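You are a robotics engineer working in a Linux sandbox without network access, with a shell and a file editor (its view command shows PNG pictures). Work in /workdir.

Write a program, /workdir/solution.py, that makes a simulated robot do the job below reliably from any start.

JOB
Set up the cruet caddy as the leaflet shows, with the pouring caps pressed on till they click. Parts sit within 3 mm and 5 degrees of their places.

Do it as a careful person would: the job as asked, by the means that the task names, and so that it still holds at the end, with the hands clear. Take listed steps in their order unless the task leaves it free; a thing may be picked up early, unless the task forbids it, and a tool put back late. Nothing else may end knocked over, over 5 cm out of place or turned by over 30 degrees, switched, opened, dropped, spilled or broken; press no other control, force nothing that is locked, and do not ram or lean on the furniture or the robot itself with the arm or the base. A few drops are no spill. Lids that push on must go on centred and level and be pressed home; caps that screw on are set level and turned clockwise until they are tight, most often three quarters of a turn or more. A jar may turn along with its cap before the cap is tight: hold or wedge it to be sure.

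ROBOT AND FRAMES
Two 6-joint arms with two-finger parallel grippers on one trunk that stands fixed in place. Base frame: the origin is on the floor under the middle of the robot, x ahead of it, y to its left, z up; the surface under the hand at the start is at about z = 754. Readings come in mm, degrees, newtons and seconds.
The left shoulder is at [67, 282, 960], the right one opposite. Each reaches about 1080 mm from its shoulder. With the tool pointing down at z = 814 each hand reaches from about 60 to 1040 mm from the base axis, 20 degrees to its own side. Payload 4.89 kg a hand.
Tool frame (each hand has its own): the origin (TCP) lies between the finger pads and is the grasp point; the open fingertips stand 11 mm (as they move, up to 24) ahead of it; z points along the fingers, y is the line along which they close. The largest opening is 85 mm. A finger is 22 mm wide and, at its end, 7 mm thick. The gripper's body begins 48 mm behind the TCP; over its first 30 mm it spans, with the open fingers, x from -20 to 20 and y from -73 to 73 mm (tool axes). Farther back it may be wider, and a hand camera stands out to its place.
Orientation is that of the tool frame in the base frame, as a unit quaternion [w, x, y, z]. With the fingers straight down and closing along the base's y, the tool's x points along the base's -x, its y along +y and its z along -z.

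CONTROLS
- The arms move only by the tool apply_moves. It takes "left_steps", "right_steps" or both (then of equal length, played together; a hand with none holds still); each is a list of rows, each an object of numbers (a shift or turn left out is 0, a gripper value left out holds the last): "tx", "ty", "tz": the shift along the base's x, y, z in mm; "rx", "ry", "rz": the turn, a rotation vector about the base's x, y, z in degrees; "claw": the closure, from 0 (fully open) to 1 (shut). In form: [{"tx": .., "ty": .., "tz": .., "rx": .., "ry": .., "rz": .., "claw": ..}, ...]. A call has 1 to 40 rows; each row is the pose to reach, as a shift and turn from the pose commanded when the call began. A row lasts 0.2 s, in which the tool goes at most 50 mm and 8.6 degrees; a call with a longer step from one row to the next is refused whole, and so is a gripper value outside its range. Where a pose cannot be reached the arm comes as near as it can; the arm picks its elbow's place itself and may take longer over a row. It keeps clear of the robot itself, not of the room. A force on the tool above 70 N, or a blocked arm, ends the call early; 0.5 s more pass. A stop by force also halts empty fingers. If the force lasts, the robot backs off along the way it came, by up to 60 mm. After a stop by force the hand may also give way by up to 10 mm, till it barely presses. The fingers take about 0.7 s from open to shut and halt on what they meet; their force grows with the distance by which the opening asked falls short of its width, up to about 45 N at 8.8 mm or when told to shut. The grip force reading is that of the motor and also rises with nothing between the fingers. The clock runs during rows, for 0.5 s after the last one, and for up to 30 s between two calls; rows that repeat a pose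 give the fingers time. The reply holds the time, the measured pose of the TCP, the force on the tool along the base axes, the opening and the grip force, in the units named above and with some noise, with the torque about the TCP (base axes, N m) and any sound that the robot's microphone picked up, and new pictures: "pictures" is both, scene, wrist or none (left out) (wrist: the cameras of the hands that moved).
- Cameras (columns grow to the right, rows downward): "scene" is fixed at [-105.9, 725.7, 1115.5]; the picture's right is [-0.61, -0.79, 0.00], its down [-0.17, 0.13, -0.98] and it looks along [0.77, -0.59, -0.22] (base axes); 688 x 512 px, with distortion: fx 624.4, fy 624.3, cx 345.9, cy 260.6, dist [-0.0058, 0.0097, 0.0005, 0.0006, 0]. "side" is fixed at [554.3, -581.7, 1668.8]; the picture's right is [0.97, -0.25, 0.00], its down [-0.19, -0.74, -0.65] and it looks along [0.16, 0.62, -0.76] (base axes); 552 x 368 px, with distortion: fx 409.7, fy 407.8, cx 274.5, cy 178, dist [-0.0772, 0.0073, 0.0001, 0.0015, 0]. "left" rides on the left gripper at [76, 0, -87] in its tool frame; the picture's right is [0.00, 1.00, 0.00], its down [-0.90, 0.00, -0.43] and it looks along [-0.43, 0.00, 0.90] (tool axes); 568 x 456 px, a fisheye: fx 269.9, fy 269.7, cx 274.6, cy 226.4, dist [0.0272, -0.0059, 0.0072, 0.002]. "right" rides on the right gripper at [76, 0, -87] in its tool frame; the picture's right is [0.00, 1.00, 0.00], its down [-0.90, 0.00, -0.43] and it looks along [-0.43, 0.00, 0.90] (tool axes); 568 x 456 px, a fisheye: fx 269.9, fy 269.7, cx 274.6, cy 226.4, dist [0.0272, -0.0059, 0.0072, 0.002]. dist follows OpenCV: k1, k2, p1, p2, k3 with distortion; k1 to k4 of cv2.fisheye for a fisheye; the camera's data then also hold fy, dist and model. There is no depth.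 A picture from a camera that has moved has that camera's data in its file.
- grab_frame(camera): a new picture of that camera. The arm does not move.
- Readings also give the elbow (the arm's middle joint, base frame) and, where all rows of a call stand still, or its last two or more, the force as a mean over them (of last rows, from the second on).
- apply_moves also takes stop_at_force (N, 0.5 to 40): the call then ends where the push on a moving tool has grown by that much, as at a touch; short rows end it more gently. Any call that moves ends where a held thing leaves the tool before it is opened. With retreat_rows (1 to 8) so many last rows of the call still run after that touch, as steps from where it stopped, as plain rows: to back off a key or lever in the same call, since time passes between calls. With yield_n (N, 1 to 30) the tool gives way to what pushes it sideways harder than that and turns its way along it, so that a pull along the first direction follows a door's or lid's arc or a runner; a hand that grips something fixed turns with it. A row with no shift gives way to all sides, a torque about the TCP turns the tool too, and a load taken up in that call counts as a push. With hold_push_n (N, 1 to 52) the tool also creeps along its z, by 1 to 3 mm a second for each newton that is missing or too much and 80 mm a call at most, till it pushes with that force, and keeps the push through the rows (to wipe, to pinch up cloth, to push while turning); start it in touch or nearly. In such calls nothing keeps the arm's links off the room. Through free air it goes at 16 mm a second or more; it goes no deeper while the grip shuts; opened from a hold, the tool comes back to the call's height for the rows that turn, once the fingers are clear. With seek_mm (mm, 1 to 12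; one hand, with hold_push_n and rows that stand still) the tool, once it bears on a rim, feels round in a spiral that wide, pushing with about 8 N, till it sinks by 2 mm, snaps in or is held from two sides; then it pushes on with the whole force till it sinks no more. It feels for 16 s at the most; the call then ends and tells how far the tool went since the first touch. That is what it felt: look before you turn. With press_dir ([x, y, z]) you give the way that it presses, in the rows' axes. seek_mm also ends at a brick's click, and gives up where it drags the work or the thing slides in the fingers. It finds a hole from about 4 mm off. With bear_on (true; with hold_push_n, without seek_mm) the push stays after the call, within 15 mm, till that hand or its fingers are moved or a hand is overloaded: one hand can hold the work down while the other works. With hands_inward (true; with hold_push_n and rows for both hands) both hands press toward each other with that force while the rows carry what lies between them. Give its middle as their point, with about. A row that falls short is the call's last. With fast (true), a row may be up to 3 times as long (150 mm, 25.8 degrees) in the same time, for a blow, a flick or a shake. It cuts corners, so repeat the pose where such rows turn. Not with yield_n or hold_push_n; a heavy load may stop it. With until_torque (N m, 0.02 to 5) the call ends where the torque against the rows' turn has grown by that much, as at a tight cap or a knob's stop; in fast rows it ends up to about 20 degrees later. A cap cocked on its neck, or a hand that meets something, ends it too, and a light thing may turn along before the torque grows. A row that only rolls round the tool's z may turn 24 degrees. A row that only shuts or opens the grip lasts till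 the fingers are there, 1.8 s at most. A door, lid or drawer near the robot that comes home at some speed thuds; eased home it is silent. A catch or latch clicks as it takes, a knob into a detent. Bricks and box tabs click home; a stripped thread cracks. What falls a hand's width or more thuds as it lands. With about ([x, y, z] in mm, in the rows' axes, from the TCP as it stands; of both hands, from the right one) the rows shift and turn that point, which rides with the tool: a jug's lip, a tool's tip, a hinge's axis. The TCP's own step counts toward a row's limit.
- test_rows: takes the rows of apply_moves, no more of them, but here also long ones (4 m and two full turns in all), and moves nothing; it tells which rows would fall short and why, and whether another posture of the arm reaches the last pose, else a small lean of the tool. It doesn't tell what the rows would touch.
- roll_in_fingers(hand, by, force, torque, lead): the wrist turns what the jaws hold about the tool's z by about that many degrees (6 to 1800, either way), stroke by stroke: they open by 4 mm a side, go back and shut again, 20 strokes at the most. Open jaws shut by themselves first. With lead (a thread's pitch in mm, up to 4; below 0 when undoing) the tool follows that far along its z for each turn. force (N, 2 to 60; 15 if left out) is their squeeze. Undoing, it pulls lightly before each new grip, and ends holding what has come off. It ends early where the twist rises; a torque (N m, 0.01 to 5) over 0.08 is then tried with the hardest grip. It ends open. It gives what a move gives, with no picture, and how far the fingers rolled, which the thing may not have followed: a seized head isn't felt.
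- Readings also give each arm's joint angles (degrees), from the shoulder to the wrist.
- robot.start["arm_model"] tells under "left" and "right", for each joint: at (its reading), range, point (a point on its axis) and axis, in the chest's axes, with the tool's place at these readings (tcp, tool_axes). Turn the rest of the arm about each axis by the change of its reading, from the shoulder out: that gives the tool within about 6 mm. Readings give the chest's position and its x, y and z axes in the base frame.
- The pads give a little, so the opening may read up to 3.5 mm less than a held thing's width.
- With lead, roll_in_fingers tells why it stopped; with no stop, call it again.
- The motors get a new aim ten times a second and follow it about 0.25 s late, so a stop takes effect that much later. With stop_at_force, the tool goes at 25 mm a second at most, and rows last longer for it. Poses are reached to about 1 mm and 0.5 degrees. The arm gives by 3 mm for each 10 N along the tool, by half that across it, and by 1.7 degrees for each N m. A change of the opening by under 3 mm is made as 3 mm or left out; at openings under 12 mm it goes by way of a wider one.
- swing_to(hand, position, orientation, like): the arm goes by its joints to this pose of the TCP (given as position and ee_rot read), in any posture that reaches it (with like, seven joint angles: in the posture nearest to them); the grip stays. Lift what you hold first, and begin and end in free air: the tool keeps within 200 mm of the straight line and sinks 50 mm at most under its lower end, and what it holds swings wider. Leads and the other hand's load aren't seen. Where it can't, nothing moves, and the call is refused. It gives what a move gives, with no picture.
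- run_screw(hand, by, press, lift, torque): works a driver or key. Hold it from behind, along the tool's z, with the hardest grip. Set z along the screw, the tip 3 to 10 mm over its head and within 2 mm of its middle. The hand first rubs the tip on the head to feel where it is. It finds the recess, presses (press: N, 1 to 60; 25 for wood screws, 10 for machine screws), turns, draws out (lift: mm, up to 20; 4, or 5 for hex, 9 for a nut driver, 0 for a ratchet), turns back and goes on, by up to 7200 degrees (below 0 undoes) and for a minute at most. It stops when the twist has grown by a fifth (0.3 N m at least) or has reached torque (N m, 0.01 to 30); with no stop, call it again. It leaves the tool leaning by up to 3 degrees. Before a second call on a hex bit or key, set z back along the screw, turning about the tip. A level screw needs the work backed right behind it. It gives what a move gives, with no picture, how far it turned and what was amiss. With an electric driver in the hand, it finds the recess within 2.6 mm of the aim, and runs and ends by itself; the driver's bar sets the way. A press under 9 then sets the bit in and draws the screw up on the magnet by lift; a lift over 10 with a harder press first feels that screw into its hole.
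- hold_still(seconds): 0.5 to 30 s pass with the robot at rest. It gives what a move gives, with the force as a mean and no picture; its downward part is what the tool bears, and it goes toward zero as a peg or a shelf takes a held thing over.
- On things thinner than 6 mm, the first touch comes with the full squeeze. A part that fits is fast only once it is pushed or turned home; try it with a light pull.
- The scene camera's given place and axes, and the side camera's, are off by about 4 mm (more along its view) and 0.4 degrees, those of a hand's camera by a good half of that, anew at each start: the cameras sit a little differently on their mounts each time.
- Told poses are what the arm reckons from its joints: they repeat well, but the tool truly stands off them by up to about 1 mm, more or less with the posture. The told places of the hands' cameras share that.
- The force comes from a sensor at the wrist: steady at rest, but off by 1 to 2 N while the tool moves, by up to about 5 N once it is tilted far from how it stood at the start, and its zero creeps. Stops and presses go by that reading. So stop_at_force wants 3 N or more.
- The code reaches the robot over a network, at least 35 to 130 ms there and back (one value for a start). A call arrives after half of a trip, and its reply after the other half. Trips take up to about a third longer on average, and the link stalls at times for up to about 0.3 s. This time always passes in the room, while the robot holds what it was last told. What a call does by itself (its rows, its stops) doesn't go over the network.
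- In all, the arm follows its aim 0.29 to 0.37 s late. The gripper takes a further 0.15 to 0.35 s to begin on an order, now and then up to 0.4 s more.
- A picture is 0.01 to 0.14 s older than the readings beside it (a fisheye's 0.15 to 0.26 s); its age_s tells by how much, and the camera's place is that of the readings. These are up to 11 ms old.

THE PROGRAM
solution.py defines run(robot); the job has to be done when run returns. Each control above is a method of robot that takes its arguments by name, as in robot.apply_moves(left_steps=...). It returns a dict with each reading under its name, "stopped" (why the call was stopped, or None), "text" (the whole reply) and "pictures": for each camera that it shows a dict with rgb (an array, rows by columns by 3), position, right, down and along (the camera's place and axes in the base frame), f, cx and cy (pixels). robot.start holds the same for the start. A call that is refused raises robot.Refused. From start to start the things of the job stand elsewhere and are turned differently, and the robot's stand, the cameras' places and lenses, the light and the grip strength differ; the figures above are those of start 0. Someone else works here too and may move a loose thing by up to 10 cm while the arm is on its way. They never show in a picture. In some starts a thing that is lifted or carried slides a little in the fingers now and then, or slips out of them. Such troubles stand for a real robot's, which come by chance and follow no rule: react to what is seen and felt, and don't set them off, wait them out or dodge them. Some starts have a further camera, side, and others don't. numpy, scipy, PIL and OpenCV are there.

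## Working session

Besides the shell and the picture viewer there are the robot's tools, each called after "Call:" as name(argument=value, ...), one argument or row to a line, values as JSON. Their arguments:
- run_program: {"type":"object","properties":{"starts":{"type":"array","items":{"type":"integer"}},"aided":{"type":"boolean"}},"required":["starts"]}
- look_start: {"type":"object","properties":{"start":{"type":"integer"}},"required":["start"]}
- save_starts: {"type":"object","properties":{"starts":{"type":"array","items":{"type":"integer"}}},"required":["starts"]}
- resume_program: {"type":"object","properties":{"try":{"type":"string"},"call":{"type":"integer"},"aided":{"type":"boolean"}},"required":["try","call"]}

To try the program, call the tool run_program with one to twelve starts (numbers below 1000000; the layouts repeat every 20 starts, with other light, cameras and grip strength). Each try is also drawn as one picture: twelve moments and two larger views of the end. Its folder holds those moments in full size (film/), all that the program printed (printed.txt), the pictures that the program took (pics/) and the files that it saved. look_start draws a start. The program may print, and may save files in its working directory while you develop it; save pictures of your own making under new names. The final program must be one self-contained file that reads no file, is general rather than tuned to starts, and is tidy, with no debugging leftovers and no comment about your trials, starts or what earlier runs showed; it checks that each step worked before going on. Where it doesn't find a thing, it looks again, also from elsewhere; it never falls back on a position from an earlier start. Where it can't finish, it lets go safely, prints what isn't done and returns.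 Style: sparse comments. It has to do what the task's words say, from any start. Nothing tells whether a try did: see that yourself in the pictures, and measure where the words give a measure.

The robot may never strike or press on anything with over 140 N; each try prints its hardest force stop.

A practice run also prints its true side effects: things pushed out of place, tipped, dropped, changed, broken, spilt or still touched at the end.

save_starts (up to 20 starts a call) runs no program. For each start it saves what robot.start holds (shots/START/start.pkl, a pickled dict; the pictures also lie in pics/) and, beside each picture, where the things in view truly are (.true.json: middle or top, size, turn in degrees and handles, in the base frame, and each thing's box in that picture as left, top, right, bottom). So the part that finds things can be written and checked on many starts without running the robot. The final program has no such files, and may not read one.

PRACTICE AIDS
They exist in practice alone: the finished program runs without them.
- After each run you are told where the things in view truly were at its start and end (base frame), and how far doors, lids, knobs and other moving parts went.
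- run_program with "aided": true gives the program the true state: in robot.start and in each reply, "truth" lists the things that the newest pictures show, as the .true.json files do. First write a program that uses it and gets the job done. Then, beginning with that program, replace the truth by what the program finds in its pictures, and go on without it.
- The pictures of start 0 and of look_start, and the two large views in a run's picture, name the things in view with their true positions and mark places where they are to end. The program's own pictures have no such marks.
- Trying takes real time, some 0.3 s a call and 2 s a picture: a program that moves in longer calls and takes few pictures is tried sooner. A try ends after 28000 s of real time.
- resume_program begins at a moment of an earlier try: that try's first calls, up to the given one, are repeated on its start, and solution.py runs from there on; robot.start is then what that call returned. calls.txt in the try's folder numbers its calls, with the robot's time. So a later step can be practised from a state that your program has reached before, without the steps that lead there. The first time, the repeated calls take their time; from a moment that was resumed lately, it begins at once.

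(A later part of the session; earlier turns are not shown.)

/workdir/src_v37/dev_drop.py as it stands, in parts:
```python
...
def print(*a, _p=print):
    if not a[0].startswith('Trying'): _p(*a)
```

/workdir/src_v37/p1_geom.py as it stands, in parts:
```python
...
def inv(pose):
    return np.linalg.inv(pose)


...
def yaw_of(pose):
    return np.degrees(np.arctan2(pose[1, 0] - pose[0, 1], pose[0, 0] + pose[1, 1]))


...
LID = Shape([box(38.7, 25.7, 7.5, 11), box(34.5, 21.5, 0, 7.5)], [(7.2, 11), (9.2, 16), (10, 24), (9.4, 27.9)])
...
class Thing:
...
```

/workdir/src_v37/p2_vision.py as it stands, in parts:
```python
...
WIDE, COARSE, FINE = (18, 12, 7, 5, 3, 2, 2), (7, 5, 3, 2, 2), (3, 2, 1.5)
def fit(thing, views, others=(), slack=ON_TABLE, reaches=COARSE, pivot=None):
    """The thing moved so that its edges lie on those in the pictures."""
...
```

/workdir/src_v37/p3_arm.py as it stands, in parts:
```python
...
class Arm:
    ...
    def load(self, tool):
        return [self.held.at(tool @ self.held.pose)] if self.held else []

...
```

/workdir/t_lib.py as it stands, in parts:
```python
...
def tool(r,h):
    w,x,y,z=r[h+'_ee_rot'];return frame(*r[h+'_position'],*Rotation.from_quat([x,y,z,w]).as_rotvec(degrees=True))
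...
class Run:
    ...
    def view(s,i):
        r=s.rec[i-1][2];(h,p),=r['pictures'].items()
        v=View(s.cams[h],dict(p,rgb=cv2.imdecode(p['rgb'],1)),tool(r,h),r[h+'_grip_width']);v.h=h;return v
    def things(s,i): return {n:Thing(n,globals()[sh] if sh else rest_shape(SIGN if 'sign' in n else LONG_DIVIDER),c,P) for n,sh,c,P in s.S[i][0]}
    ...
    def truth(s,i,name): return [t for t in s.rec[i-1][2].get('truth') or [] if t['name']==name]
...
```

```bash
cd /workdir && cat > t_tr.py <<'E'
import sys,pickle,numpy as np
from scipy.spatial.transform import Rotation as R
st,rec=pickle.load(open(f'runs/{sys.argv[1]}/rec.pkl','rb'))
for i,(n,k,r) in enumerate(rec,1):
    if int(sys.argv[2])<=i<=int(sys.argv[3]):
        h='left' if 'left_steps' in k else 'right'
        w,x,y,z=r[h+'_ee_rot'];m=R.from_quat([x,y,z,w]).as_matrix();yaw=np.degrees(np.arctan2(m[1,1],m[0,1]))
        s=f"{i} {h[0]} {r[h+'_position']} {yaw:.1f} w{r[h+'_grip_width']} F{r[h+'_contact_force']} T{r[h+'_wrist_torque'][2]}"
        if r.get('pictures'):
            for t in r.get('truth',[]):
                if any(a in t['name'] for a in sys.argv[4:]): s+=f" | {t['name']} {t.get('middle')} {[v for a,v in t.items() if 'turn' in a]}"
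        print(s)
E
python3 t_tr.py 038_start233 329 431 pot | cut -c1-220
```

```text
329 r [700.3, 161.2, 835.2] -159.4 w12.8 F[0.9, -0.3, -0.2] T0.03
330 r [699.5, 161.7, 865.7] -159.4 w12.8 F[0.4, 0.1, -1.6] T-0.01
331 r [699.5, 161.9, 904.0] -159.4 w12.8 F[-0.3, 0.4, -1.2] T0.0
332 r [652.7, 179.0, 926.3] -137.3 w85.3 F[1.0, -0.2, -0.6] T-0.02
333 r [652.8, 179.0, 926.4] -137.3 w85.3 F[0.6, -0.1, -0.3] T-0.01 | chilli pot None [] | chilli pot lid None []
334 r [679.3, 154.0, 941.3] 132.8 w85.3 F[-0.1, -0.1, -0.5] T0.01
335 r [679.3, 154.0, 941.1] 132.8 w85.3 F[-0.2, -0.2, -0.3] T0.01 | chilli pot None [] | chilli pot lid None []
336 r [701.9, 126.2, 926.9] 43.0 w85.3 F[0.0, -0.4, -0.8] T0.02
337 r [702.0, 126.2, 926.9] 43.0 w85.3 F[0.2, -0.2, -1.0] T0.02 | chilli pot None [] | chilli pot lid None []
338 r [854.4, -322.6, 917.0] 115.4 w85.3 F[-0.5, 0.0, -0.9] T0.0
339 r [854.4, -322.2, 917.1] 115.4 w85.3 F[-0.4, 0.2, -0.9] T-0.01 | chilli pot None [] | chilli pot lid None []
340 r [854.6, -323.2, 857.3] 115.9 w85.3 F[0.2, 0.0, -0.4] T0.03
341 r [854.6, -323.2, 857.2] 115.9 w85.3 F[-0.2, 0.0, -0.5] T0.02 | chilli pot None [] | chilli pot lid None []
342 r [855.1, -322.3, 856.3] 115.9 w85.3 F[0.1, -0.3, -0.6] T0.03
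343 r [854.5, -322.2, 832.3] 115.9 w85.3 F[-0.2, -0.4, -0.6] T0.02
344 r [854.5, -322.2, 832.3] 115.9 w85.3 F[0.0, -0.3, -0.4] T0.02
345 r [854.5, -322.2, 832.4] 115.9 w80.0 F[0.0, -0.1, -0.3] T0.01
346 r [854.5, -322.2, 832.7] 115.9 w78.9 F[-0.1, -0.1, 0.3] T0.01
347 r [854.5, -322.2, 832.7] 115.9 w78.9 F[0.2, -0.2, 0.3] T0.0 | chilli pot None [] | chilli pot lid None []
348 r [854.4, -322.1, 862.5] 115.9 w78.9 F[-0.2, 0.1, -1.7] T-0.01
349 r [854.0, -322.2, 1018.6] 115.9 w78.9 F[0.5, 0.1, -2.4] T0.02
350 r [614.5, 128.9, 938.5] 110.7 w78.9 F[-0.1, 0.9, -1.3] T0.0
351 r [614.5, 129.2, 938.5] 110.7 w78.9 F[-0.3, 1.0, -1.6] T0.0 | chilli pot None [] | chilli pot lid None []
352 r [613.6, 129.3, 899.3] 110.2 w78.9 F[-0.1, -0.2, -1.4] T0.01
353 r [613.6, 129.1, 899.2] 110.2 w78.9 F[0.1, 0.0, -1.2] T0.0 | chilli pot None [] | chilli pot lid None []
354 r [614.0, 129.8, 897.3] 110.7 w78.9 F[-0.6, -0.8, -1.1] T0.01
355 r [614.4, 129.3, 841.2] 110.7 w78.9 F[0.0, 0.0, -0.4] T0.01
356 r [614.2, 129.4, 841.0] 110.6 w78.9 F[0.1, 0.3, -0.7] T0.0
357 r [614.2, 129.4, 841.0] 110.6 w85.3 F[-0.2, 0.5, -0.8] T0.01
358 r [613.7, 129.2, 864.8] 110.6 w85.3 F[0.6, -0.1, -1.4] T-0.01
359 r [613.7, 129.1, 928.9] 110.6 w85.3 F[-0.1, -0.3, -1.3] T-0.01
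360 r [637.0, 106.8, 946.1] 44.7 w85.3 F[-0.7, 0.1, -0.7] T-0.02
361 r [637.0, 106.8, 946.0] 44.8 w85.3 F[-0.7, 0.3, -0.6] T-0.02 | chilli pot None [] | chilli pot lid None []
362 r [615.5, 131.4, 941.6] 134.7 w85.3 F[-0.3, 0.1, -0.4] T0.01
363 r [615.7, 131.0, 941.4] 134.6 w85.3 F[-0.2, -0.1, -0.4] T0.0 | chilli pot None [] | chilli pot lid None []
364 r [591.5, 151.8, 945.8] -135.4 w85.3 F[0.0, -0.3, -0.7] T0.0
365 r [591.5, 151.8, 945.8] -135.4 w85.3 F[0.0, -0.1, -0.7] T0.0 | chilli pot None [] | chilli pot lid None []
366 r [820.1, -143.7, 881.8] 83.9 w85.3 F[0.3, -0.2, 0.2] T-0.02
367 r [820.1, -143.7, 881.8] 83.9 w85.3 F[0.4, -0.2, 0.1] T-0.01 | chilli pot None [] | chilli pot lid None []
368 r [820.1, -143.8, 822.0] 83.9 w85.3 F[-0.2, 0.0, -0.2] T0.01
369 r [820.1, -143.7, 822.0] 83.9 w85.3 F[-0.3, 0.3, -0.1] T0.01 | chilli pot None [] | chilli pot lid None []
370 r [820.1, -143.7, 822.1] 83.2 w37.1 F[0.0, 0.2, 0.1] T0.02
371 r [820.3, -143.7, 797.0] 83.2 w37.1 F[0.0, 0.5, -0.8] T0.01
372 r [820.2, -143.7, 797.0] 83.2 w20.0 F[-0.1, 0.1, -0.8] T0.03
373 r [820.2, -143.7, 797.0] 83.2 w20.0 F[0.1, 0.3, -1.3] T0.02 | chilli pot None [] | chilli pot lid None []
374 r [820.2, -143.8, 827.0] 83.2 w20.0 F[-0.2, 0.4, -1.6] T-0.02
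375 r [819.9, -143.6, 955.9] 83.2 w20.0 F[-0.3, 0.1, -1.5] T-0.01
376 r [678.2, 151.7, 909.4] 110.7 w20.0 F[-0.8, 0.6, -1.4] T0.03
377 r [678.2, 151.7, 909.4] 110.7 w20.0 F[-0.8, 0.8, -1.0] T0.02 | chilli pot None [] | chilli pot lid None []
378 r [678.2, 152.0, 868.5] 110.7 w20.0 F[-0.5, -0.2, -0.8] T0.01
379 r [678.2, 152.0, 868.3] 110.7 w20.0 F[-0.4, 0.1, -0.7] T0.0 | chilli pot None [] | chilli pot lid None []
380 r [678.2, 152.0, 868.3] 110.7 w20.0 F[-0.4, 0.3, -0.6] T0.0
381 r [678.7, 152.1, 863.5] 110.7 w20.0 F[-0.5, 0.3, 0.1] T0.01
382 r [678.3, 151.2, 866.9] 110.7 w20.0 F[0.0, -0.2, -1.2] T-0.01
383 r [679.0, 151.1, 863.3] 110.7 w20.0 F[-0.1, 0.5, 0.1] T-0.02
384 r [679.4, 152.0, 866.3] 110.8 w20.0 F[-0.1, 0.0, -1.3] T0.01
385 r [679.0, 151.8, 863.1] 110.8 w20.0 F[-0.7, -0.2, -0.2] T0.0
386 r [677.3, 151.3, 866.5] 110.8 w20.0 F[0.1, 0.4, -1.2] T-0.01
387 r [677.6, 151.4, 863.2] 110.8 w20.0 F[0.8, 0.2, -0.1] T-0.02
388 r [677.5, 153.2, 866.1] 110.8 w20.0 F[-0.5, 0.7, -1.4] T0.02
389 r [678.1, 152.5, 863.4] 110.8 w20.0 F[0.4, -0.4, 0.0] T-0.01
390 r [679.5, 150.7, 866.0] 110.8 w20.0 F[-0.3, 0.8, -0.8] T-0.01
391 r [679.3, 151.0, 857.3] 110.8 w20.0 F[-0.6, 0.7, 0.8] T0.01
392 r [679.0, 152.2, 857.4] 110.8 w20.0 F[0.0, 0.2, 0.0] T0.01
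393 r [679.0, 152.2, 857.4] 110.8 w29.3 F[-0.2, 1.1, 0.0] T0.01
394 r [679.0, 152.3, 883.1] 110.8 w29.3 F[0.2, 0.2, -0.9] T-0.01
395 r [679.0, 151.9, 903.3] 110.8 w29.3 F[-0.1, 0.4, -0.6] T-0.01
396 r [702.3, 127.3, 927.1] 43.1 w84.7 F[0.0, 0.2, -1.0] T0.01
397 r [702.3, 127.3, 927.1] 43.1 w84.7 F[0.1, -0.1, -1.1] T0.01 | chilli pot None [] | chilli pot lid None []
398 r [678.4, 154.9, 940.7] 132.8 w84.7 F[0.1, 0.3, -0.7] T-0.02
399 r [678.4, 154.8, 940.8] 132.8 w84.7 F[-0.4, 0.2, -0.8] T-0.03 | chilli pot None [] | chilli pot lid None []
400 r [653.4, 180.1, 926.1] -137.3 w84.7 F[-0.1, 0.3, -0.8] T0.03
401 r [653.5, 179.9, 926.0] -137.3 w84.7 F[-0.2, 0.0, -0.9] T0.02 | chilli pot None [] | chilli pot lid None []
402 r [399.9, -499.9, 1092.6] 90.1 w84.7 F[0.6, 0.3, -1.1] T0.01
403 l [679.6, 150.8, 942.6] 54.8 w84.7 F[-0.1, -0.2, -0.3] T-0.01
404 l [679.6, 151.3, 942.7] 54.8 w84.7 F[-0.2, -0.3, -0.2] T-0.01 | chilli pot None [] | chilli pot lid None []
405 l [678.1, 152.1, 882.3] 54.3 w84.7 F[-0.3, 0.0, -0.3] T0.0
406 l [678.1, 152.1, 882.3] 54.3 w84.7 F[-0.1, 0.1, 0.0] T-0.02 | chilli pot None [] | chilli pot lid None []
407 l [678.2, 152.2, 882.4] 54.8 w37.7 F[-0.7, 0.0, 0.1] T-0.02
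408 l [678.2, 152.4, 857.4] 54.8 w37.7 F[-0.2, -0.3, -0.1] T-0.01
409 l [678.1, 152.3, 857.3] 54.8 w19.7 F[-0.4, 0.0, 0.2] T-0.01
410 l [678.1, 152.3, 857.3] 54.8 w19.7 F[-0.4, 0.0, 0.1] T-0.01 | chilli pot None [] | chilli pot lid None []
411 l [678.2, 152.5, 860.5] 54.8 w19.7 F[0.0, -0.2, -0.9] T-0.01
412 l [679.3, 150.5, 863.5] 54.8 w19.7 F[0.0, 0.0, -1.3] T-0.02
413 l [679.4, 150.4, 863.5] 54.8 w19.7 F[-0.2, 0.0, -1.4] T-0.02 | chilli pot None [] | chilli pot lid None []
414 l [677.9, 152.1, 861.2] 54.8 w19.7 F[0.2, -0.1, -0.9] T0.0
415 l [678.1, 151.8, 857.5] 54.8 w19.7 F[-0.1, 0.2, 0.4] T0.0
416 l [676.1, 154.1, 857.7] 54.8 w19.7 F[0.4, -0.3, -0.4] T0.0
417 l [676.1, 154.1, 857.7] 54.8 w29.6 F[0.0, 0.1, 0.0] T0.0
418 l [675.6, 153.7, 882.5] 54.8 w29.6 F[-0.3, 0.0, -0.5] T-0.03
419 l [676.1, 153.7, 904.2] 54.8 w29.6 F[0.4, -0.5, -0.1] T-0.01
420 l [662.5, 119.9, 926.3] -23.7 w84.7 F[0.0, 0.1, -0.7] T-0.01
421 l [662.6, 120.1, 926.4] -23.6 w84.7 F[-0.4, 0.2, -0.7] T-0.01 | chilli pot None [] | chilli pot lid None []
422 l [677.9, 152.4, 941.4] 66.4 w84.7 F[0.1, -0.4, -1.2] T-0.02
423 l [677.9, 152.3, 941.3] 66.4 w84.7 F[-0.1, -0.4, -1.2] T-0.01 | chilli pot None [] | chilli pot lid None []
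424 l [691.5, 186.6, 926.3] 156.7 w84.7 F[-0.1, -0.3, -0.3] T0.0
425 l [691.5, 186.6, 926.5] 156.7 w84.7 F[0.0, -0.2, -0.5] T0.01 | chilli pot None [] | chilli pot lid None []
426 l [663.2, 129.5, 926.0] 151.3 w84.7 F[0.0, -0.1, 0.0] T0.0
427 l [663.3, 129.6, 925.9] 151.3 w84.7 F[0.0, 0.1, 0.0] T0.0 | chilli pot None [] | chilli pot lid None []
428 l [648.0, 97.2, 941.7] 61.3 w84.7 F[0.2, 0.3, -0.9] T-0.02
429 l [647.9, 97.2, 941.6] 61.3 w84.7 F[0.1, 0.5, -0.8] T-0.02 | chilli pot None [] | chilli pot lid None []
430 l [631.5, 70.6, 945.6] -28.8 w85.3 F[-0.3, 0.1, -0.6] T-0.01
431 l [631.4, 70.7, 945.7] -28.8 w84.7 F[-0.3, 0.0, -0.4] T0.0 | chilli pot None [] | chilli pot lid None []
```

```bash
cd /workdir && python3 - <<'E'
import pickle
st,rec=pickle.load(open('runs/038_start233/rec.pkl','rb'))
print([t for t in rec[332][2]['truth'] if 'pot' in t['name']])
for i,(n,k,r) in enumerate(rec,1):
    if i>=333 and r.get('pictures'):
        print(i,[(t.get('middle_mm') or list(t.values())[1], [v for a,v in t.items() if 'yaw' in a or 'deg' in a]) for t in r['truth'] if 'pot' in t['name']])
E
grep -n "^LID\|^POT" -A4 src/p1_geom.py
```

```text
[{'name': 'chilli pot', 'centre': [677.0, 152.0, 795.0], 'size': [78.0, 52.0, 60.0], 'yaw': 111.0, 'tilt': 0, 'foot_top_z': [765.0, 825.0]}, {'name': 'chilli pot lid', 'centre': [819.0, -143.0, 772.0], 'size': [78.0, 52.0, 29.0], 'yaw': -96.0, 'tilt': 0, 'foot_top_z': [757.0, 786.0]}]
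333 [([677.0, 152.0, 795.0], [111.0]), ([819.0, -143.0, 772.0], [-96.0])]
335 [([677.0, 152.0, 795.0], [111.0]), ([819.0, -143.0, 772.0], [-96.0])]
337 [([677.0, 152.0, 795.0], [111.0]), ([819.0, -143.0, 772.0], [-96.0])]
339 [([677.0, 152.0, 795.0], [111.0]), ([819.0, -143.0, 772.0], [-96.0])]
341 [([677.0, 152.0, 795.0], [111.0]), ([819.0, -143.0, 772.0], [-96.0])]
347 [([677.0, 152.0, 795.0], [111.0]), ([819.0, -143.0, 772.0], [-96.0])]
351 [([677.0, 152.0, 795.0], [111.0]), ([819.0, -143.0, 772.0], [-96.0])]
353 [([677.0, 152.0, 795.0], [111.0]), ([819.0, -143.0, 772.0], [-96.0])]
361 [([677.0, 152.0, 795.0], [111.0]), ([819.0, -143.0, 772.0], [-96.0])]
363 [([677.0, 152.0, 795.0], [111.0]), ([819.0, -143.0, 772.0], [-96.0])]
365 [([677.0, 152.0, 795.0], [111.0]), ([819.0, -143.0, 772.0], [-96.0])]
367 [([677.0, 152.0, 795.0], [111.0]), ([819.0, -143.0, 772.0], [-96.0])]
369 [([677.0, 152.0, 795.0], [111.0]), ([819.0, -143.0, 772.0], [-96.0])]
373 [([677.0, 152.0, 795.0], [111.0]), ([819.0, -143.0, 772.0], [-96.0])]
377 [([677.0, 152.0, 795.0], [111.0]), ([677.0, 152.0, 884.0], [-66.0])]
379 [([677.0, 152.0, 795.0], [111.0]), ([677.0, 152.0, 843.0], [-66.0])]
397 [([678.0, 152.0, 795.0], [114.0]), ([678.0, 152.0, 833.0], [-65.0])]
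399 [([678.0, 152.0, 795.0], [114.0]), ([678.0, 152.0, 833.0], [-65.0])]
401 [([678.0, 152.0, 795.0], [114.0]), ([678.0, 152.0, 833.0], [-65.0])]
404 [([678.0, 152.0, 795.0], [114.0]), ([678.0, 152.0, 833.0], [-65.0])]
406 [([678.0, 152.0, 795.0], [114.0]), ([678.0, 152.0, 833.0], [-65.0])]
410 [([678.0, 152.0, 795.0], [114.0]), ([678.0, 153.0, 833.0], [-66.0])]
413 [([678.0, 152.0, 795.0], [114.0]), ([679.0, 151.0, 839.0], [-66.0])]
421 [([677.0, 154.0, 795.0], [114.0]), ([676.0, 154.0, 833.0], [-66.0])]
423 [([677.0, 154.0, 795.0], [114.0]), ([676.0, 154.0, 833.0], [-66.0])]
425 [([677.0, 154.0, 795.0], [114.0]), ([676.0, 154.0, 833.0], [-66.0])]
427 [([677.0, 154.0, 795.0], [114.0]), ([676.0, 154.0, 833.0], [-66.0])]
429 [([677.0, 154.0, 795.0], [114.0]), ([676.0, 154.0, 833.0], [-66.0])]
431 [([677.0, 154.0, 795.0], [114.0]), ([676.0, 154.0, 833.0], [-66.0])]
255:POT = Shape(carve(box(38.5, 25.6, 0.3, 59.9), box(35.4, 22.4, 3.6, 99)))
256:LID = Shape([box(38.7, 25.7, 7.5, 11), box(34.5, 21.5, 0, 7.5)], [(7.2, 11), (9.2, 16), (10, 24), (9.4, 27.9)])
257-CARTON = Shape([box(40, 25, 0, 75)])
258-LEAFLET = Shape([box(210, 1, 0, 297, y=1)])
259-LEAFLET_LEAN = frame(rx=-27)
260-EASEL = Shape([box(205, 90, 0, 6, y=103), box(205, 55, 0, 90, y=110), box(205, 22, 0, 180, y=122)])
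```

```bash
cd /workdir && sed -n 1,300p src/p2_vision.py
```

```text
# ---------------------------------------------------------------- seeing

class Camera:
    """A hand camera. `fix` and `zoom` correct the place and the focal length that it is said to have."""

    def __init__(self):
        self.fix, self.zoom, self.mounts = np.eye(4), 1.0, []

    @property
    def mount(self):
        mean = np.mean(self.mounts, axis=0)
        return frame(*mean[:3, 3], *turn_of(mean))


class View:
    """One picture of a hand camera."""

    def __init__(self, camera, picture, tool, opening, load=()):
        self.camera, self.lens, self.opening, self.load = camera, picture, opening, load
        axes = np.c_[picture["right"], picture["down"], picture["along"]]
        self.told = frame(*picture["position"], *turn_of(axes))
        camera.mounts.append(inv(tool) @ self.told)
        self.image = cv2.GaussianBlur(np.asarray(picture["rgb"], np.float32), (0, 0), 0.7)
        middle = cv2.blur(self.image[60:260, 100:460], (1, 3))
        self.grain = max(0.8, np.median(norm(np.diff(middle, axis=1))))

    @property
    def pose(self):
        return self.told @ self.camera.fix

    @property
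    def eye(self):
        return self.pose[:3, 3]

    @property
    def tool(self):
        return self.told @ inv(self.camera.mount)

    def project(self, points):
        local, lens = apply(inv(self.pose), points), self.lens
        off = norm(local[..., :2]) + 1e-9
        bearing = np.minimum(np.arctan2(off, local[..., 2]), 1.5)
        scale = bearing * np.polyval([*lens["dist"][::-1], 1], bearing ** 2) * self.camera.zoom / off
        return local[..., :2] * scale[..., None] * (lens["f"], lens["fy"]) + (lens["cx"], lens["cy"])

    def shows(self, points, things, hand_margin=2.5):
        pixels, eye = self.project(points), self.eye
        seen = ((pixels > 6) & (pixels < np.subtract(self.image.shape[1::-1], 7))).all(1)
        seen &= norm(pixels - (self.lens["cx"], self.lens["cy"])) < 1.04 * self.lens["f"]
        hand = Thing("hand", hand_shape(round(self.opening), hand_margin), pose=self.tool)
        for thing in {thing.name: thing for thing in (hand, *self.load, *things)}.values():
            seen[seen] = ~thing.hides(points[seen], eye)
        return seen

    def tones(self):
        """Redness, blueness and lightness of each pixel, and those of the table."""
        r, g, b = np.log(cv2.GaussianBlur(self.image, (0, 0), 0.7) + 8).transpose(2, 0, 1)
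        tones = np.dstack([r - g, b - g, (r + g + b) / 3])
        some = tones[70:250:3, 50:500:3].reshape(-1, 3)
        bluish = some[:, 1] - some[:, 0]
        return tones, np.median(some[bluish >= min(0.1, np.percentile(bluish, 90))], axis=0)

    def table_top(self):
        """A mask of the table with all that stands within its outline."""
        tones, table = self.tones
        bare = cv2.erode(np.uint8(norm((tones - table) / (0.08, 0.08, 0.6)) < 1), np.ones((7, 7)))
        return np.float32(cv2.fillConvexPoly(bare, cv2.convexHull(cv2.findNonZero(bare)), 1) if bare.any() else bare)

    def has_colour(self, colour, pixels):
        if colour == "table":
            return sample(self.table_top, pixels)
        tones, (table_red, table_blue, table_light) = self.tones
        red, blue, light = np.moveaxis(sample(tones, pixels), -1, 0)
        light = light - table_light
        if colour == "wood":
            return ramp(red - blue, 0.08, 0.2) * ramp(red, 0.55, 0.42) * ramp(red, -0.16, -0.08)
        if colour == "orange":
            return ramp(red, 0.25, 0.38) * ramp(red, 1.0, 0.85) * ramp(blue, -0.1, -0.25)
        if colour == "red":
            return ramp(red, 0.4, 0.6) * ramp(red + 0.3 * blue, 0.42, 0.6)
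        if colour == "blue":
            return ramp(blue - table_blue, 0.1, 0.22)
        if colour == "green":
            return ramp(table_blue - blue, 0.03, 0.08) * ramp(-red - blue, 0.06, 0.14) * ramp(red, 0.04, -0.02)
        grey = ramp(np.hypot(red, blue), 0.36, 0.24)
        if colour == "white":
            return grey * ramp(light + 2 * (red - blue - table_red + table_blue), 0.15, 0.4) * ramp(light, -0.3, 0)
        return ramp(light, -0.25, -0.5) * np.maximum(grey, ramp(light, -0.5, -0.8)) * ramp(red, 0.35, 0.2)

    def edge_offsets(self, pixels, normals, reach):
        """How far along each normal the likeliest edge lies, and its contrast over the grain."""
        steps = np.arange(-reach - 1, reach + 1.01, 0.5)
        line = pixels[:, None] + steps[:, None] * normals[:, None]
        aside = (normals[:, ::-1] * (1, -1))[:, None]
        strip = sum(sample(self.image, line + k * aside, cv2.INTER_CUBIC) for k in (-1, 0, 1)) / 3
        slope, steps = norm(strip[:, 2:] - strip[:, :-2]) / self.grain, steps[2:-2]
        before, here, after = slope[:, :-2], slope[:, 1:-1], slope[:, 2:]
        peaks = here * ((here >= before) & (here >= after))
        best = np.argmax(peaks / (peaks + 8) * np.exp(-0.5 * (steps / reach) ** 2), axis=1)
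        at = np.arange(len(best)), best
        bend = before[at] - 2 * here[at] + after[at] - 1e-6
        return steps[best] + 0.25 * np.clip((before[at] - after[at]) / bend, -1, 1), peaks[at]

    def match(self, points, directions, reach):
        """For edge points: pixels per mm of their motion, offset in pixels, weight, pixels per zoom."""
        pixels = self.project(points)
        along = (self.project(points + 0.1 * directions) - pixels) / 0.1
        normals = unit(along[:, ::-1] * (1, -1))
        offsets, contrast = self.edge_offsets(pixels, normals, reach)
        shifts = self.project(points[:, None] + 0.1 * np.eye(3)) - pixels[:, None]
        gains = (shifts * normals[:, None]).sum(2) / 0.1
        outward = ((pixels - (self.lens["cx"], self.lens["cy"])) * normals).sum(1)
        return Matches(points, gains, offsets, ramp(contrast, 1.8, 5), np.minimum(norm(along), 1), outward)


Matches = collections.namedtuple("Matches", "points gains offsets contrast length outward")


def sample(image, pixels, how=cv2.INTER_LINEAR):
    grid = np.asarray(pixels, np.float32).reshape(-1, pixels.shape[-2], 2)
    out = cv2.remap(image, grid, None, how, borderMode=cv2.BORDER_REPLICATE)
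    return out.reshape(pixels.shape[:-1] + image.shape[2:])


def visible_edges(thing, view, others):
    """Points and directions of the edges that the view shows, in the thing's frame."""
    points, directions, outward = thing.shape.edges(apply(inv(thing.pose), view.eye))
    seen = view.shows(apply(thing.pose, points + 0.4 * outward), [thing, *others])
    return points[seen], directions[seen]


def match_edges(pose, edges, view, reach):
    return view.match(apply(pose, edges[0]), edges[1] @ pose[:3, :3].T, reach)


def motion_rows(found, pivot):
    """Pixels that each match moves per mm and degree of a motion in the pivot's axes."""
    turning = np.radians(np.cross(found.points - pivot[:3, 3], found.gains))
    return np.c_[found.gains @ pivot[:3, :3], turning @ pivot[:3, :3]]


def robust_step(rows, offsets, weights, scale, slack, so_far):
    """Least squares that ignores outliers, with a prior of the given slack about zero."""
    prior, step = np.asarray(slack, float) ** -2, np.zeros(len(slack))
    for width in (4, 2, 1.4, 1, 1, 1):
        weighted = rows.T * weights / (1 + ((offsets - rows @ step) / (scale * width)) ** 2)
        step = np.linalg.solve(weighted @ rows + np.diag(prior), weighted @ offsets - prior * so_far)
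    return step


ON_TABLE = (20, 20, 0.3, 0.02, 0.02, 20)
FREE = (5, 5, 5, 8, 8, 8)
DICE = np.random.default_rng(0)
CELL = 4.0
WIDE, COARSE, FINE = (18, 12, 7, 5, 3, 2, 2), (7, 5, 3, 2, 2), (3, 2, 1.5)


def fit(thing, views, others=(), slack=ON_TABLE, reaches=COARSE, pivot=None):
    """The thing moved so that its edges lie on those in the pictures."""
    pivot = frame(*thing.centre) if pivot is None else pivot
    motion, now = np.zeros(6), thing
    for k, reach in enumerate(reaches):
        if k % 3 == 0:
            shown = [(visible_edges(now, view, others), view) for view in views]
        found = [match_edges(now.pose, edges, view, reach) for edges, view in shown if len(edges[0])]
        if not found:
            break
        found = Matches(*map(np.concatenate, zip(*found)))
        motion += robust_step(motion_rows(found, pivot), found.offsets, found.contrast * found.length,
                              reach / 4, slack, motion)
        now = thing.at(pivot @ frame(*motion) @ inv(pivot) @ thing.pose)
    if thing.shape.round:
        return now.at(now.pose @ frame(rz=-yaw_of(inv(thing.pose) @ now.pose)))
    return now


def evidence(thing, view, others):
    """How much of the thing's edges the view should show, the share that it does, and that of its colour."""
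    edges = visible_edges(thing, view, others)
    skin = thing.skin[::1 + len(thing.shape.skin) // 400]
    skin = skin[view.shows(skin + unit(view.eye - skin), [thing, *others])]
    if len(edges[0]) < 8 or len(skin) < 4:
        return 0.0, 0.0, 0.0
    found = match_edges(thing.pose, edges, view, 2.5)
    hits = ramp(found.contrast, 0, 0.5) * ramp(np.abs(found.offsets), 2.2, 0.7)
    colour = view.has_colour(thing.colour, view.project(skin + 2 * unit(thing.centre - skin))).mean()
    holders = [view.tool[:3, 3]] + [other.centre for other in others if other.shape is CADDY]
    if thing.shape is CRUET:  # its glaze mirrors what is close by
        colour = max(1.5 * colour, 0.5 * (norm(holders - thing.centre).min() < 80))
    return found.length.sum(), np.average(hits, weights=found.length + 1e-9), colour


def borne_out(thing, views, others):
    """How much of the thing's edges the pictures bear out, and what share that is."""
    amount, edges, colour = np.array([evidence(thing, view, others) for view in views]).T
    borne = (amount * edges * ramp(colour, 0.1, 0.6)).sum()
    return borne / len(views), borne / (amount.sum() + 3)


def likeness(thing, views, others=()):
    return borne_out(thing, views, others)[1]


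def merit(amount, share):
    """Ranks guesses so that a sliver that happens to match counts for less than a whole outline."""
    return share + 0.25 * np.log(amount + 10)


def as_sighted(thing, view, others):
    """The thing's shape with its edges just where this view shows them, so that small changes stand out."""
    points, directions, outward = thing.shape.edges(apply(inv(thing.pose), view.eye))
    found = match_edges(thing.pose, (points, directions), view, 2.5)
    clear = view.shows(apply(thing.pose, points + 0.4 * outward), [thing, *others]) & (found.contrast > 0.3)
    shifts = (found.gains * (found.offsets / norm(found.gains) ** 2)[:, None]) @ thing.pose[:3, :3]
    shape = copy.copy(thing.shape)
    shape.edges = lambda eye: np.array([points + shifts, directions, outward - shifts / 0.4])[:, clear]
    return shape


def outline(shape, stance):
    """Height, points and directions of the edges that stand out most from above in a stance."""
    eye = np.array([0.0, 0.01, 1e5])
    local_eye = apply(inv(stance), eye)
    points, directions, outward = shape.edges(local_eye)
    seen = ~shape.hides(points + 0.4 * outward, local_eye)
    points, directions = apply(stance, points[seen]), directions[seen] @ stance[:3, :3].T
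    level = np.abs(directions[:, 2]) < 0.3
    points, directions = points[level], directions[level]
    together = np.abs(points[:, 2] - points[:, 2:]) < 1.5
    counts = together.sum(1)
    rank = -points[:, 2] if shape is LEAFLET else points[:, 2] + 1000 * (counts > 0.85 * counts.max())
    chosen = together[np.argmax(rank)]
    return points[chosen, 2].mean(), points[chosen, :2], directions[chosen, :2]


def plan_view(views, colour, xs, ys, z, others):
    """The pictures laid over each other on a level plane: the colour's share and the edges' direction."""
    grid = np.dstack([*np.meshgrid(xs, ys), np.full((len(ys), len(xs)), z)])
    total, count = np.zeros(grid.shape, np.float32), np.zeros(grid.shape[:2], np.float32)
    for view in views:
        coarse = grid[2::4, 2::4]
        seen = view.shows(coarse.reshape(-1, 3), others, 4.0).reshape(coarse.shape[:2])
        weight = cv2.resize(np.float32(seen * (300 / norm(coarse - view.eye)) ** 2), count.shape[::-1])
        pixels = view.project(grid)
        flat = sample(view.image, pixels)
        gx, gy = (cv2.Sobel(flat, -1, *order) / 8 for order in ((1, 0), (0, 1)))
        xx, yy, xy = (gx * gx).sum(2), (gy * gy).sum(2), (gx * gy).sum(2)
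        power = xx + yy + (3 * view.grain) ** 2
        layers = np.dstack([view.has_colour(colour, pixels), (yy - xx) / power, -2 * xy / power])
        total += weight[..., None] * layers
        count += weight
    return total / (count[..., None] + 0.03)


def proposals(thing, stance, views, area, others, count=6, cell=2.5):
    """Poses at which the thing's colour and its outline in that stance show in the plan view."""
    z, points, directions = outline(thing.shape, stance)
    half = int(norm(points).max() / cell) + 6
    xs, ys = (np.arange(low - half * cell, high + half * cell, cell) for low, high in area)
    plan = plan_view(views, thing.colour, xs, ys, z, others)
    colour, edges = np.ascontiguousarray(plan[..., 0]), cv2.GaussianBlur(plan[..., 1:], (0, 0), 0.8)
    if thing.shape is LEAFLET:
        yaws = np.arange(-135, -45, 1.5)
    elif thing.shape.round:
        yaws = [0] if abs(stance[2, 2]) > 0.99 else np.arange(0, 360, 10)
    else:
        yaws = np.arange(0, 360 if thing.shape is CADDY else 180, 3 if half > 28 else 5)
    scores = []
    for yaw in yaws:
        spin = frame(rz=yaw)[:2, :2]
        cells, (dx, dy) = np.int32(np.round(points @ spin.T / cell)) + half, spin @ directions.T
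        lines = np.zeros((2 * half + 1, 2 * half + 1, 2), np.float32)
        np.add.at(lines, (cells[:, 1], cells[:, 0]), np.c_[dx * dx - dy * dy, 2 * dx * dy] / len(dx))
        if thing.shape is LEAFLET:
            cells = cells + np.int32(np.round(3 * spin[:, 1]))
        face = cv2.fillConvexPoly(np.zeros(lines.shape[:2], np.float32), cv2.convexHull(cells), 1)
        scores.append(cv2.matchTemplate(colour, face / face.sum(), cv2.TM_CCORR)
                      * (0.1 + cv2.matchTemplate(edges, lines, cv2.TM_CCORR)))
    best, best_yaw = np.max(scores, 0), np.argmax(scores, 0)
    floor = max(0.02, 0.35 * best.max())
    for _ in range(count):
        row, col = np.unravel_index(np.argmax(best), best.shape)
        if best[row, col] < floor:
            return
        yield frame(xs[col + half], ys[row + half], rz=yaws[best_yaw[row, col]]) @ stance
        cv2.circle(best, (int(col), int(row)), max(6, half // 2), 0, -1)


def look_alikes(thing):
    """The poses that give the thing much the same outline."""
    yaws = {CADDY: (0, 90, 180, 270), LONG_DIVIDER: (0, 180)}.get(thing.shape, (0,))
    shifts = range(-18, 19, 9) if thing.shape is CADDY else (0,)
    return [thing.at(thing.pose @ frame(rz=yaw) @ frame(y=shift)) for yaw in yaws for shift in shifts]


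def buried(thing, others):
```

```bash
cd /workdir && cat t_v.py; sed -n 1,75p src/p1_geom.py
```

```text
from t_lib import *
TN={'pot lid':'chilli pot lid','blue cap':'pouring cap','red cap':'pouring cap'}
def show(specs,k=2,w=420,cols=3):
    ims=[]
    for d,i,name in specs:
        R=Run(d);i=max(j for j in R.S if j<=i);v=R.view(i);T=R.things(i);tr=R.truth(i,TN.get(name,name))
        c=np.array(min(tr,key=lambda t:norm(t['centre']-v.eye))['centre']) if tr else T[name].centre
        print(d,i,name,[(np.round(t['centre']),t['tilt'],t['yaw']) for t in tr],T[name].centre if name in T else None)
        h=R.held(i,v)
        ims.append(crop(v,[h] if h else [T[name]] if name in T else [],c,k,w,[t for n,t in T.items() if n!=name]))
    while len(ims)%cols: ims.append(0*ims[0])
    cv2.imwrite('v/a.png',np.vstack([np.hstack(ims[j:j+cols]) for j in range(0,len(ims),cols)]))
if __name__=='__main__':
    k=float(sys.argv[1]);S=[]
    for a in sys.argv[2:]:
        d,n,*ids=a.split(',');S+=[(d,int(i),n) for i in ids]
    show(S,k)
"""Sets up the cruet caddy: dividers, sign, cruets, caps, pot, wipes and lid.

Every thing has a small solid model. Colour and outline find it in the hand cameras' pictures, an
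edge fit gives its pose, and the same models keep the hands clear. Lengths are in mm, angles in
degrees, poses are 4 x 4 matrices.
"""
import collections
import contextlib
import copy
import functools
import itertools
import operator

import cv2
import numpy as np
from scipy.ndimage import map_coordinates
from scipy.spatial import cKDTree
from scipy.spatial.transform import Rotation

UP = np.array([0.0, 0.0, 1.0])
first = operator.itemgetter(0)


# ---------------------------------------------------------------- frames

def frame(x=0.0, y=0.0, z=0.0, rx=0.0, ry=0.0, rz=0.0):
    pose = np.eye(4)
    pose[:3, :3] = cv2.Rodrigues(np.radians(np.array([rx, ry, rz], float)))[0]
    pose[:3, 3] = x, y, z
    return pose


def inv(pose):
    return np.linalg.inv(pose)


def apply(pose, points):
    return points @ pose[:3, :3].T + pose[:3, 3]


def turn_of(pose):
    return Rotation.from_matrix(pose[:3, :3]).as_rotvec(degrees=True)


def yaw_of(pose):
    return np.degrees(np.arctan2(pose[1, 0] - pose[0, 1], pose[0, 0] + pose[1, 1]))


def heading(vector):
    return np.degrees(np.arctan2(vector[1], vector[0]))


def moved(pose, shift=(0, 0, 0), turn=(0, 0, 0), about=None):
    """The pose turned about a point (its own origin by default) and shifted, in base axes."""
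    about = pose[:3, 3] if about is None else about
    return frame(*(about + shift), *turn) @ frame(*-about) @ pose


def raised(pose, by):
    return frame(z=by) @ pose


def norm(vectors):
    return np.sqrt(np.sum(np.square(vectors), axis=-1))


def unit(vectors):
    return vectors / (norm(vectors)[..., None] + 1e-12)


def angle(a, b):
    return np.degrees(np.arccos(np.clip(unit(a) @ unit(b), -1, 1)))


def wrap(degrees):
```

```bash
cd /workdir && cat t_lib.py; ls -d runs/03[0-9]_* | while read d; do [ -f $d/rec.pkl ] && echo -n "${d#runs/} "; done; nproc
```

```text
import sys,pickle,time
exec(open('src/p1_geom.py').read()+open('src/p2_vision.py').read())
np.set_printoptions(precision=2,suppress=True,linewidth=170)
cv2.setNumThreads(1)
def tool(r,h):
    w,x,y,z=r[h+'_ee_rot'];return frame(*r[h+'_position'],*Rotation.from_quat([x,y,z,w]).as_rotvec(degrees=True))
yaw=lambda T:np.degrees(np.arctan2(T[1,0],T[0,0]))
def load(n):
    T,log=pickle.load(open(f'data/survey{n}.pkl','rb'));cams={'left':Camera(),'right':Camera()};V=[]
    for name,h,p,r in log:
        p['rgb']=cv2.imdecode(p['rgb'],1);v=View(cams[h],p,tool(r,h),85);v.kind=name;v.h=h;V.append(v)
    return T,cams,V
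SH={'cruet caddy':(CADDY,'wood'),'leaflet':(LEAFLET,'white'),'number sign':(SIGN,'wood'),'long divider':(LONG_DIVIDER,'wood'),'short divider':(SHORT_DIVIDER,'wood'),'wipes carton':(CARTON,'orange'),'vinegar cruet':(CRUET,'white'),'soy cruet':(CRUET,'black'),'chilli pot':(POT,'green'),'chilli pot lid':(LID,'green'),'pouring cap':(CAP,'red')}
def true_thing(t):
    sh,c=SH[t['name']];P=frame(*t['centre'][:2],t['foot_top_z'][0],rz=t['yaw'])
    if sh is LEAFLET: P=P@frame(y=-96.5)@LEAFLET_LEAN
    return Thing(t['name'],sh,c,P)
def colmap(v):
    px=np.dstack(np.meshgrid(np.arange(568),np.arange(456)));o=np.zeros((456,568,3))
    for c,k in dict(wood=(0,130,130),orange=(0,100,255),red=(60,0,255),blue=(255,0,0),green=(0,255,0),white=(200,200,200),black=(90,0,90)).items(): o+=v.has_colour(c,px)[...,None]*k
    return np.clip(o,0,255).astype(np.uint8)
def overlay(v,things,k=1,others=()):
    im=cv2.resize((255*(v.lens['rgb'][...,::-1]/255.)**.75).astype(np.uint8),None,fx=k,fy=k,interpolation=cv2.INTER_CUBIC)
    for t in things:
        e=visible_edges(t,v,[o for o in list(things)+list(others) if o is not t])
        for u in (v.project(apply(t.pose,e[0]))+.5)*k-.5: cv2.circle(im,(int(u[0]*8),int(u[1]*8)),6,(0,0,255),-1,cv2.LINE_AA,3)
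    return im
class Run:
    def __init__(s,d):
        import rp
        d='runs/'+d if not d.startswith('runs') else d
        s.S,c,s.table=rp.replay(d);s.start,s.rec=pickle.load(open(d+'/rec.pkl','rb'));s.cams={};s.d=d
        for h in c:
            s.cams[h]=Camera();s.cams[h].fix,s.cams[h].zoom,s.cams[h].mounts=c[h]
    def view(s,i):
        r=s.rec[i-1][2];(h,p),=r['pictures'].items()
        v=View(s.cams[h],dict(p,rgb=cv2.imdecode(p['rgb'],1)),tool(r,h),r[h+'_grip_width']);v.h=h;return v
    def things(s,i): return {n:Thing(n,globals()[sh] if sh else rest_shape(SIGN if 'sign' in n else LONG_DIVIDER),c,P) for n,sh,c,P in s.S[i][0]}
    def held(s,i,v):
        x=s.S[i][1][v.h]
        return x and Thing(x[0],globals()[x[1]],x[2],v.tool@x[3])
    def truth(s,i,name): return [t for t in s.rec[i-1][2].get('truth') or [] if t['name']==name]
def crop(v,things,centre,k=4,w=400,others=()):
    im=overlay(v,things,k,others);u=((v.project(centre)+.5)*k).astype(int)
    im=cv2.copyMakeBorder(im,w,w,w,w,0);return im[u[1]+w//2:u[1]+w//2+w,u[0]+w//2:u[0]+w//2+w]
030_start183 030_start184 030_start185 030_start186 032_start191 032_start197 033_start199 033_start200 033_start201 033_start202 033_start203 033_start204 033_start205 033_start206 033_start207 033_start208 033_start209 033_start210 034_start165 034_start175 034_start182 034_start205 035_start196 035_start205 036_start211 036_start212 036_start213 036_start214 036_start215 036_start216 036_start217 036_start218 036_start219 036_start220 036_start221 036_start222 038_start224 038_start233 2
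```

```bash
cd /workdir && cat > t_lidyaw.py <<'E'
from t_lib import *
import glob,os,re
for d in sorted(glob.glob('runs/02[5-9]_*')+glob.glob('runs/03*')):
    if not os.path.exists(d+'/state.pkl'): continue
    try: R=Run(d)
    except Exception as e: print(d,e);continue
    ids=sorted(R.S);out=[]
    for a,i in enumerate(ids):
        H=[(h,x) for h,x in R.S[i][1].items() if x and x[0]=='pot lid']
        if not H: continue
        prev=ids[a-1]
        first_=not any(x and x[0]=='pot lid' for x in R.S[prev][1].values())
        h,x=H[0]
        for j in ([prev] if first_ else [])+[i]:
            v=R.view(j)
            if v.h!=h: continue
            load=Thing(x[0],LID,x[2],v.tool@x[3]);others=[t for n,t in R.things(j).items() if n!='pot lid']
            s=fit(load,[v],others,(0.25,0.25,0.25,0.1,0.1,5),COARSE)
            tr=R.truth(j,'chilli pot lid')
            if tr: out.append(('G' if j==prev and first_ else '')+'%.1f/%.1f'%(yaw_of(inv(load.pose)@s.pose),(tr[0]['yaw']-yaw_of(load.pose)+90)%180-90))
    if out: print(d[5:],' '.join(out),flush=True)
E
timeout 570 python3 t_lidyaw.py
```

```text
025_start150 G-0.0/-0.8 -0.2/-1.1 G0.7/0.5 0.9/0.8 0.4/0.3
025_start153 G-0.4/-75.1 -1.3/0.1 G-1.3/-0.9 -0.6/-0.0 -0.5/-0.0
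027_start159 G-0.1/-0.3 -0.0/0.7 -0.2/0.7
027_start160 G0.0/0.1 0.5/0.2 0.5/0.2
027_start161 G0.3/0.4 0.5/0.5 1.5/0.5
027_start162 G-0.0/0.2 -0.0/0.1 -0.1/0.1
027_start163 G0.3/-0.2 1.2/-0.1 0.7/-0.1
027_start164 G-0.2/0.0 -0.0/0.0 -0.0/0.0
027_start165 G0.6/0.7 0.6/0.4 1.1/0.4
027_start166 G-0.0/0.1 -0.1/-0.4 0.2/-0.4
027_start167 G0.1/0.0 -0.6/-0.4 G-0.1/0.0 -0.2/-0.3 -0.3/0.0
027_start168 G-0.5/0.1 -0.3/-0.3 -0.1/-0.3
027_start169 G-0.0/-0.2 -0.4/-0.0 -0.3/-0.0
027_start170 G0.4/0.8 0.5/0.6 0.5/0.1
028_start171 G-0.2/0.0 -0.4/-0.6 -1.3/-0.6
028_start172 G1.3/0.4 -3.2/-2.0 -2.8/-2.5
028_start173 G0.2/0.1 -0.6/-0.3 -0.4/0.2
028_start174 G0.2/-0.3 -0.2/-0.1 -0.1/-0.1
028_start175 G0.2/0.2 3.2/3.4 3.3/3.4
028_start176 G0.5/-0.2 0.0/-0.5 -0.0/-0.1
029_start178 G-0.2/-0.1 -0.2/-0.7 -0.3/-0.8
029_start181 G-0.4/-0.8 -0.3/-0.6 -0.4/-0.1
030_start183 G0.0/-0.3 -0.3/-0.3 -0.1/0.2
030_start184 G-0.0/-0.3 -0.4/-0.2 -0.1/-0.2
030_start186 G0.4/0.1 0.2/0.4 0.3/-0.1
032_start191 G-0.1/0.2 -0.0/-0.5 -0.1/0.0
032_start197 G-0.4/0.1 -0.6/-0.4 -0.3/-0.4
033_start199 G-0.2/-0.4 0.2/0.4 -0.3/0.4
033_start200 G-0.0/0.3 -0.0/-0.1 0.1/-0.1
033_start201 G0.3/0.2 0.3/0.6 0.8/0.5
033_start202 G-0.0/-0.1 -0.1/-0.5 -0.1/0.0
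033_start203 G0.3/0.3 0.3/0.4 1.3/0.4
033_start204 G-0.0/-0.4 -0.5/-0.2 -0.2/-0.2
033_start206 G0.1/0.1 -0.0/0.5 -0.0/0.1
033_start207 G-0.2/-0.3 -0.5/0.2 G0.5/0.4 0.1/0.6 0.3/0.1
033_start208 G-0.3/0.3 -0.2/0.0 -0.1/0.0
033_start209 G0.3/0.1 0.2/0.2 -0.1/0.2
033_start210 G0.5/0.8 0.4/0.1 0.6/0.1
035_start196 G0.1/0.2 0.3/-0.4 0.5/-0.4 G0.2/-0.2 0.1/-0.2 -0.1/-0.2 G-0.1/-0.1 0.1/-0.6
035_start205 G0.3/-0.4 0.2/-0.3 0.3/0.2 G-0.0/-0.2 0.1/-0.7
036_start211 G-0.2/0.1 -0.1/-0.0 -0.3/-0.0
036_start212 G0.3/0.4 -0.6/0.4 -0.3/-0.1
036_start213 G0.1/0.2 0.4/-0.4 0.2/0.1
036_start214 G-0.2/-0.2 0.4/0.3 0.3/0.3
036_start215 G0.7/-0.1 0.2/-0.3 0.4/0.2
036_start216 G-0.1/0.1 -0.1/0.0 0.8/0.0
036_start217 G0.1/0.2 -0.1/0.4 0.1/0.4
036_start218 G-0.0/0.7 0.3/0.4 0.2/-0.1
036_start219 G-0.0/0.5 2.3/2.3 2.3/2.8
036_start220 G0.4/0.6 1.4/0.2 1.1/0.7
036_start221 G0.4/0.1 0.1/-0.1 1.2/0.4
036_start222 G-0.7/-0.3 -0.3/-0.7 -0.5/-0.2 -0.6/-0.2
038_start224 G-0.3/-0.4 -0.1/0.3 -0.2/0.3
038_start233 G0.2/0.7 3.6/3.3 3.2/3.3 G-0.5/-0.8 -0.6/-0.8
```

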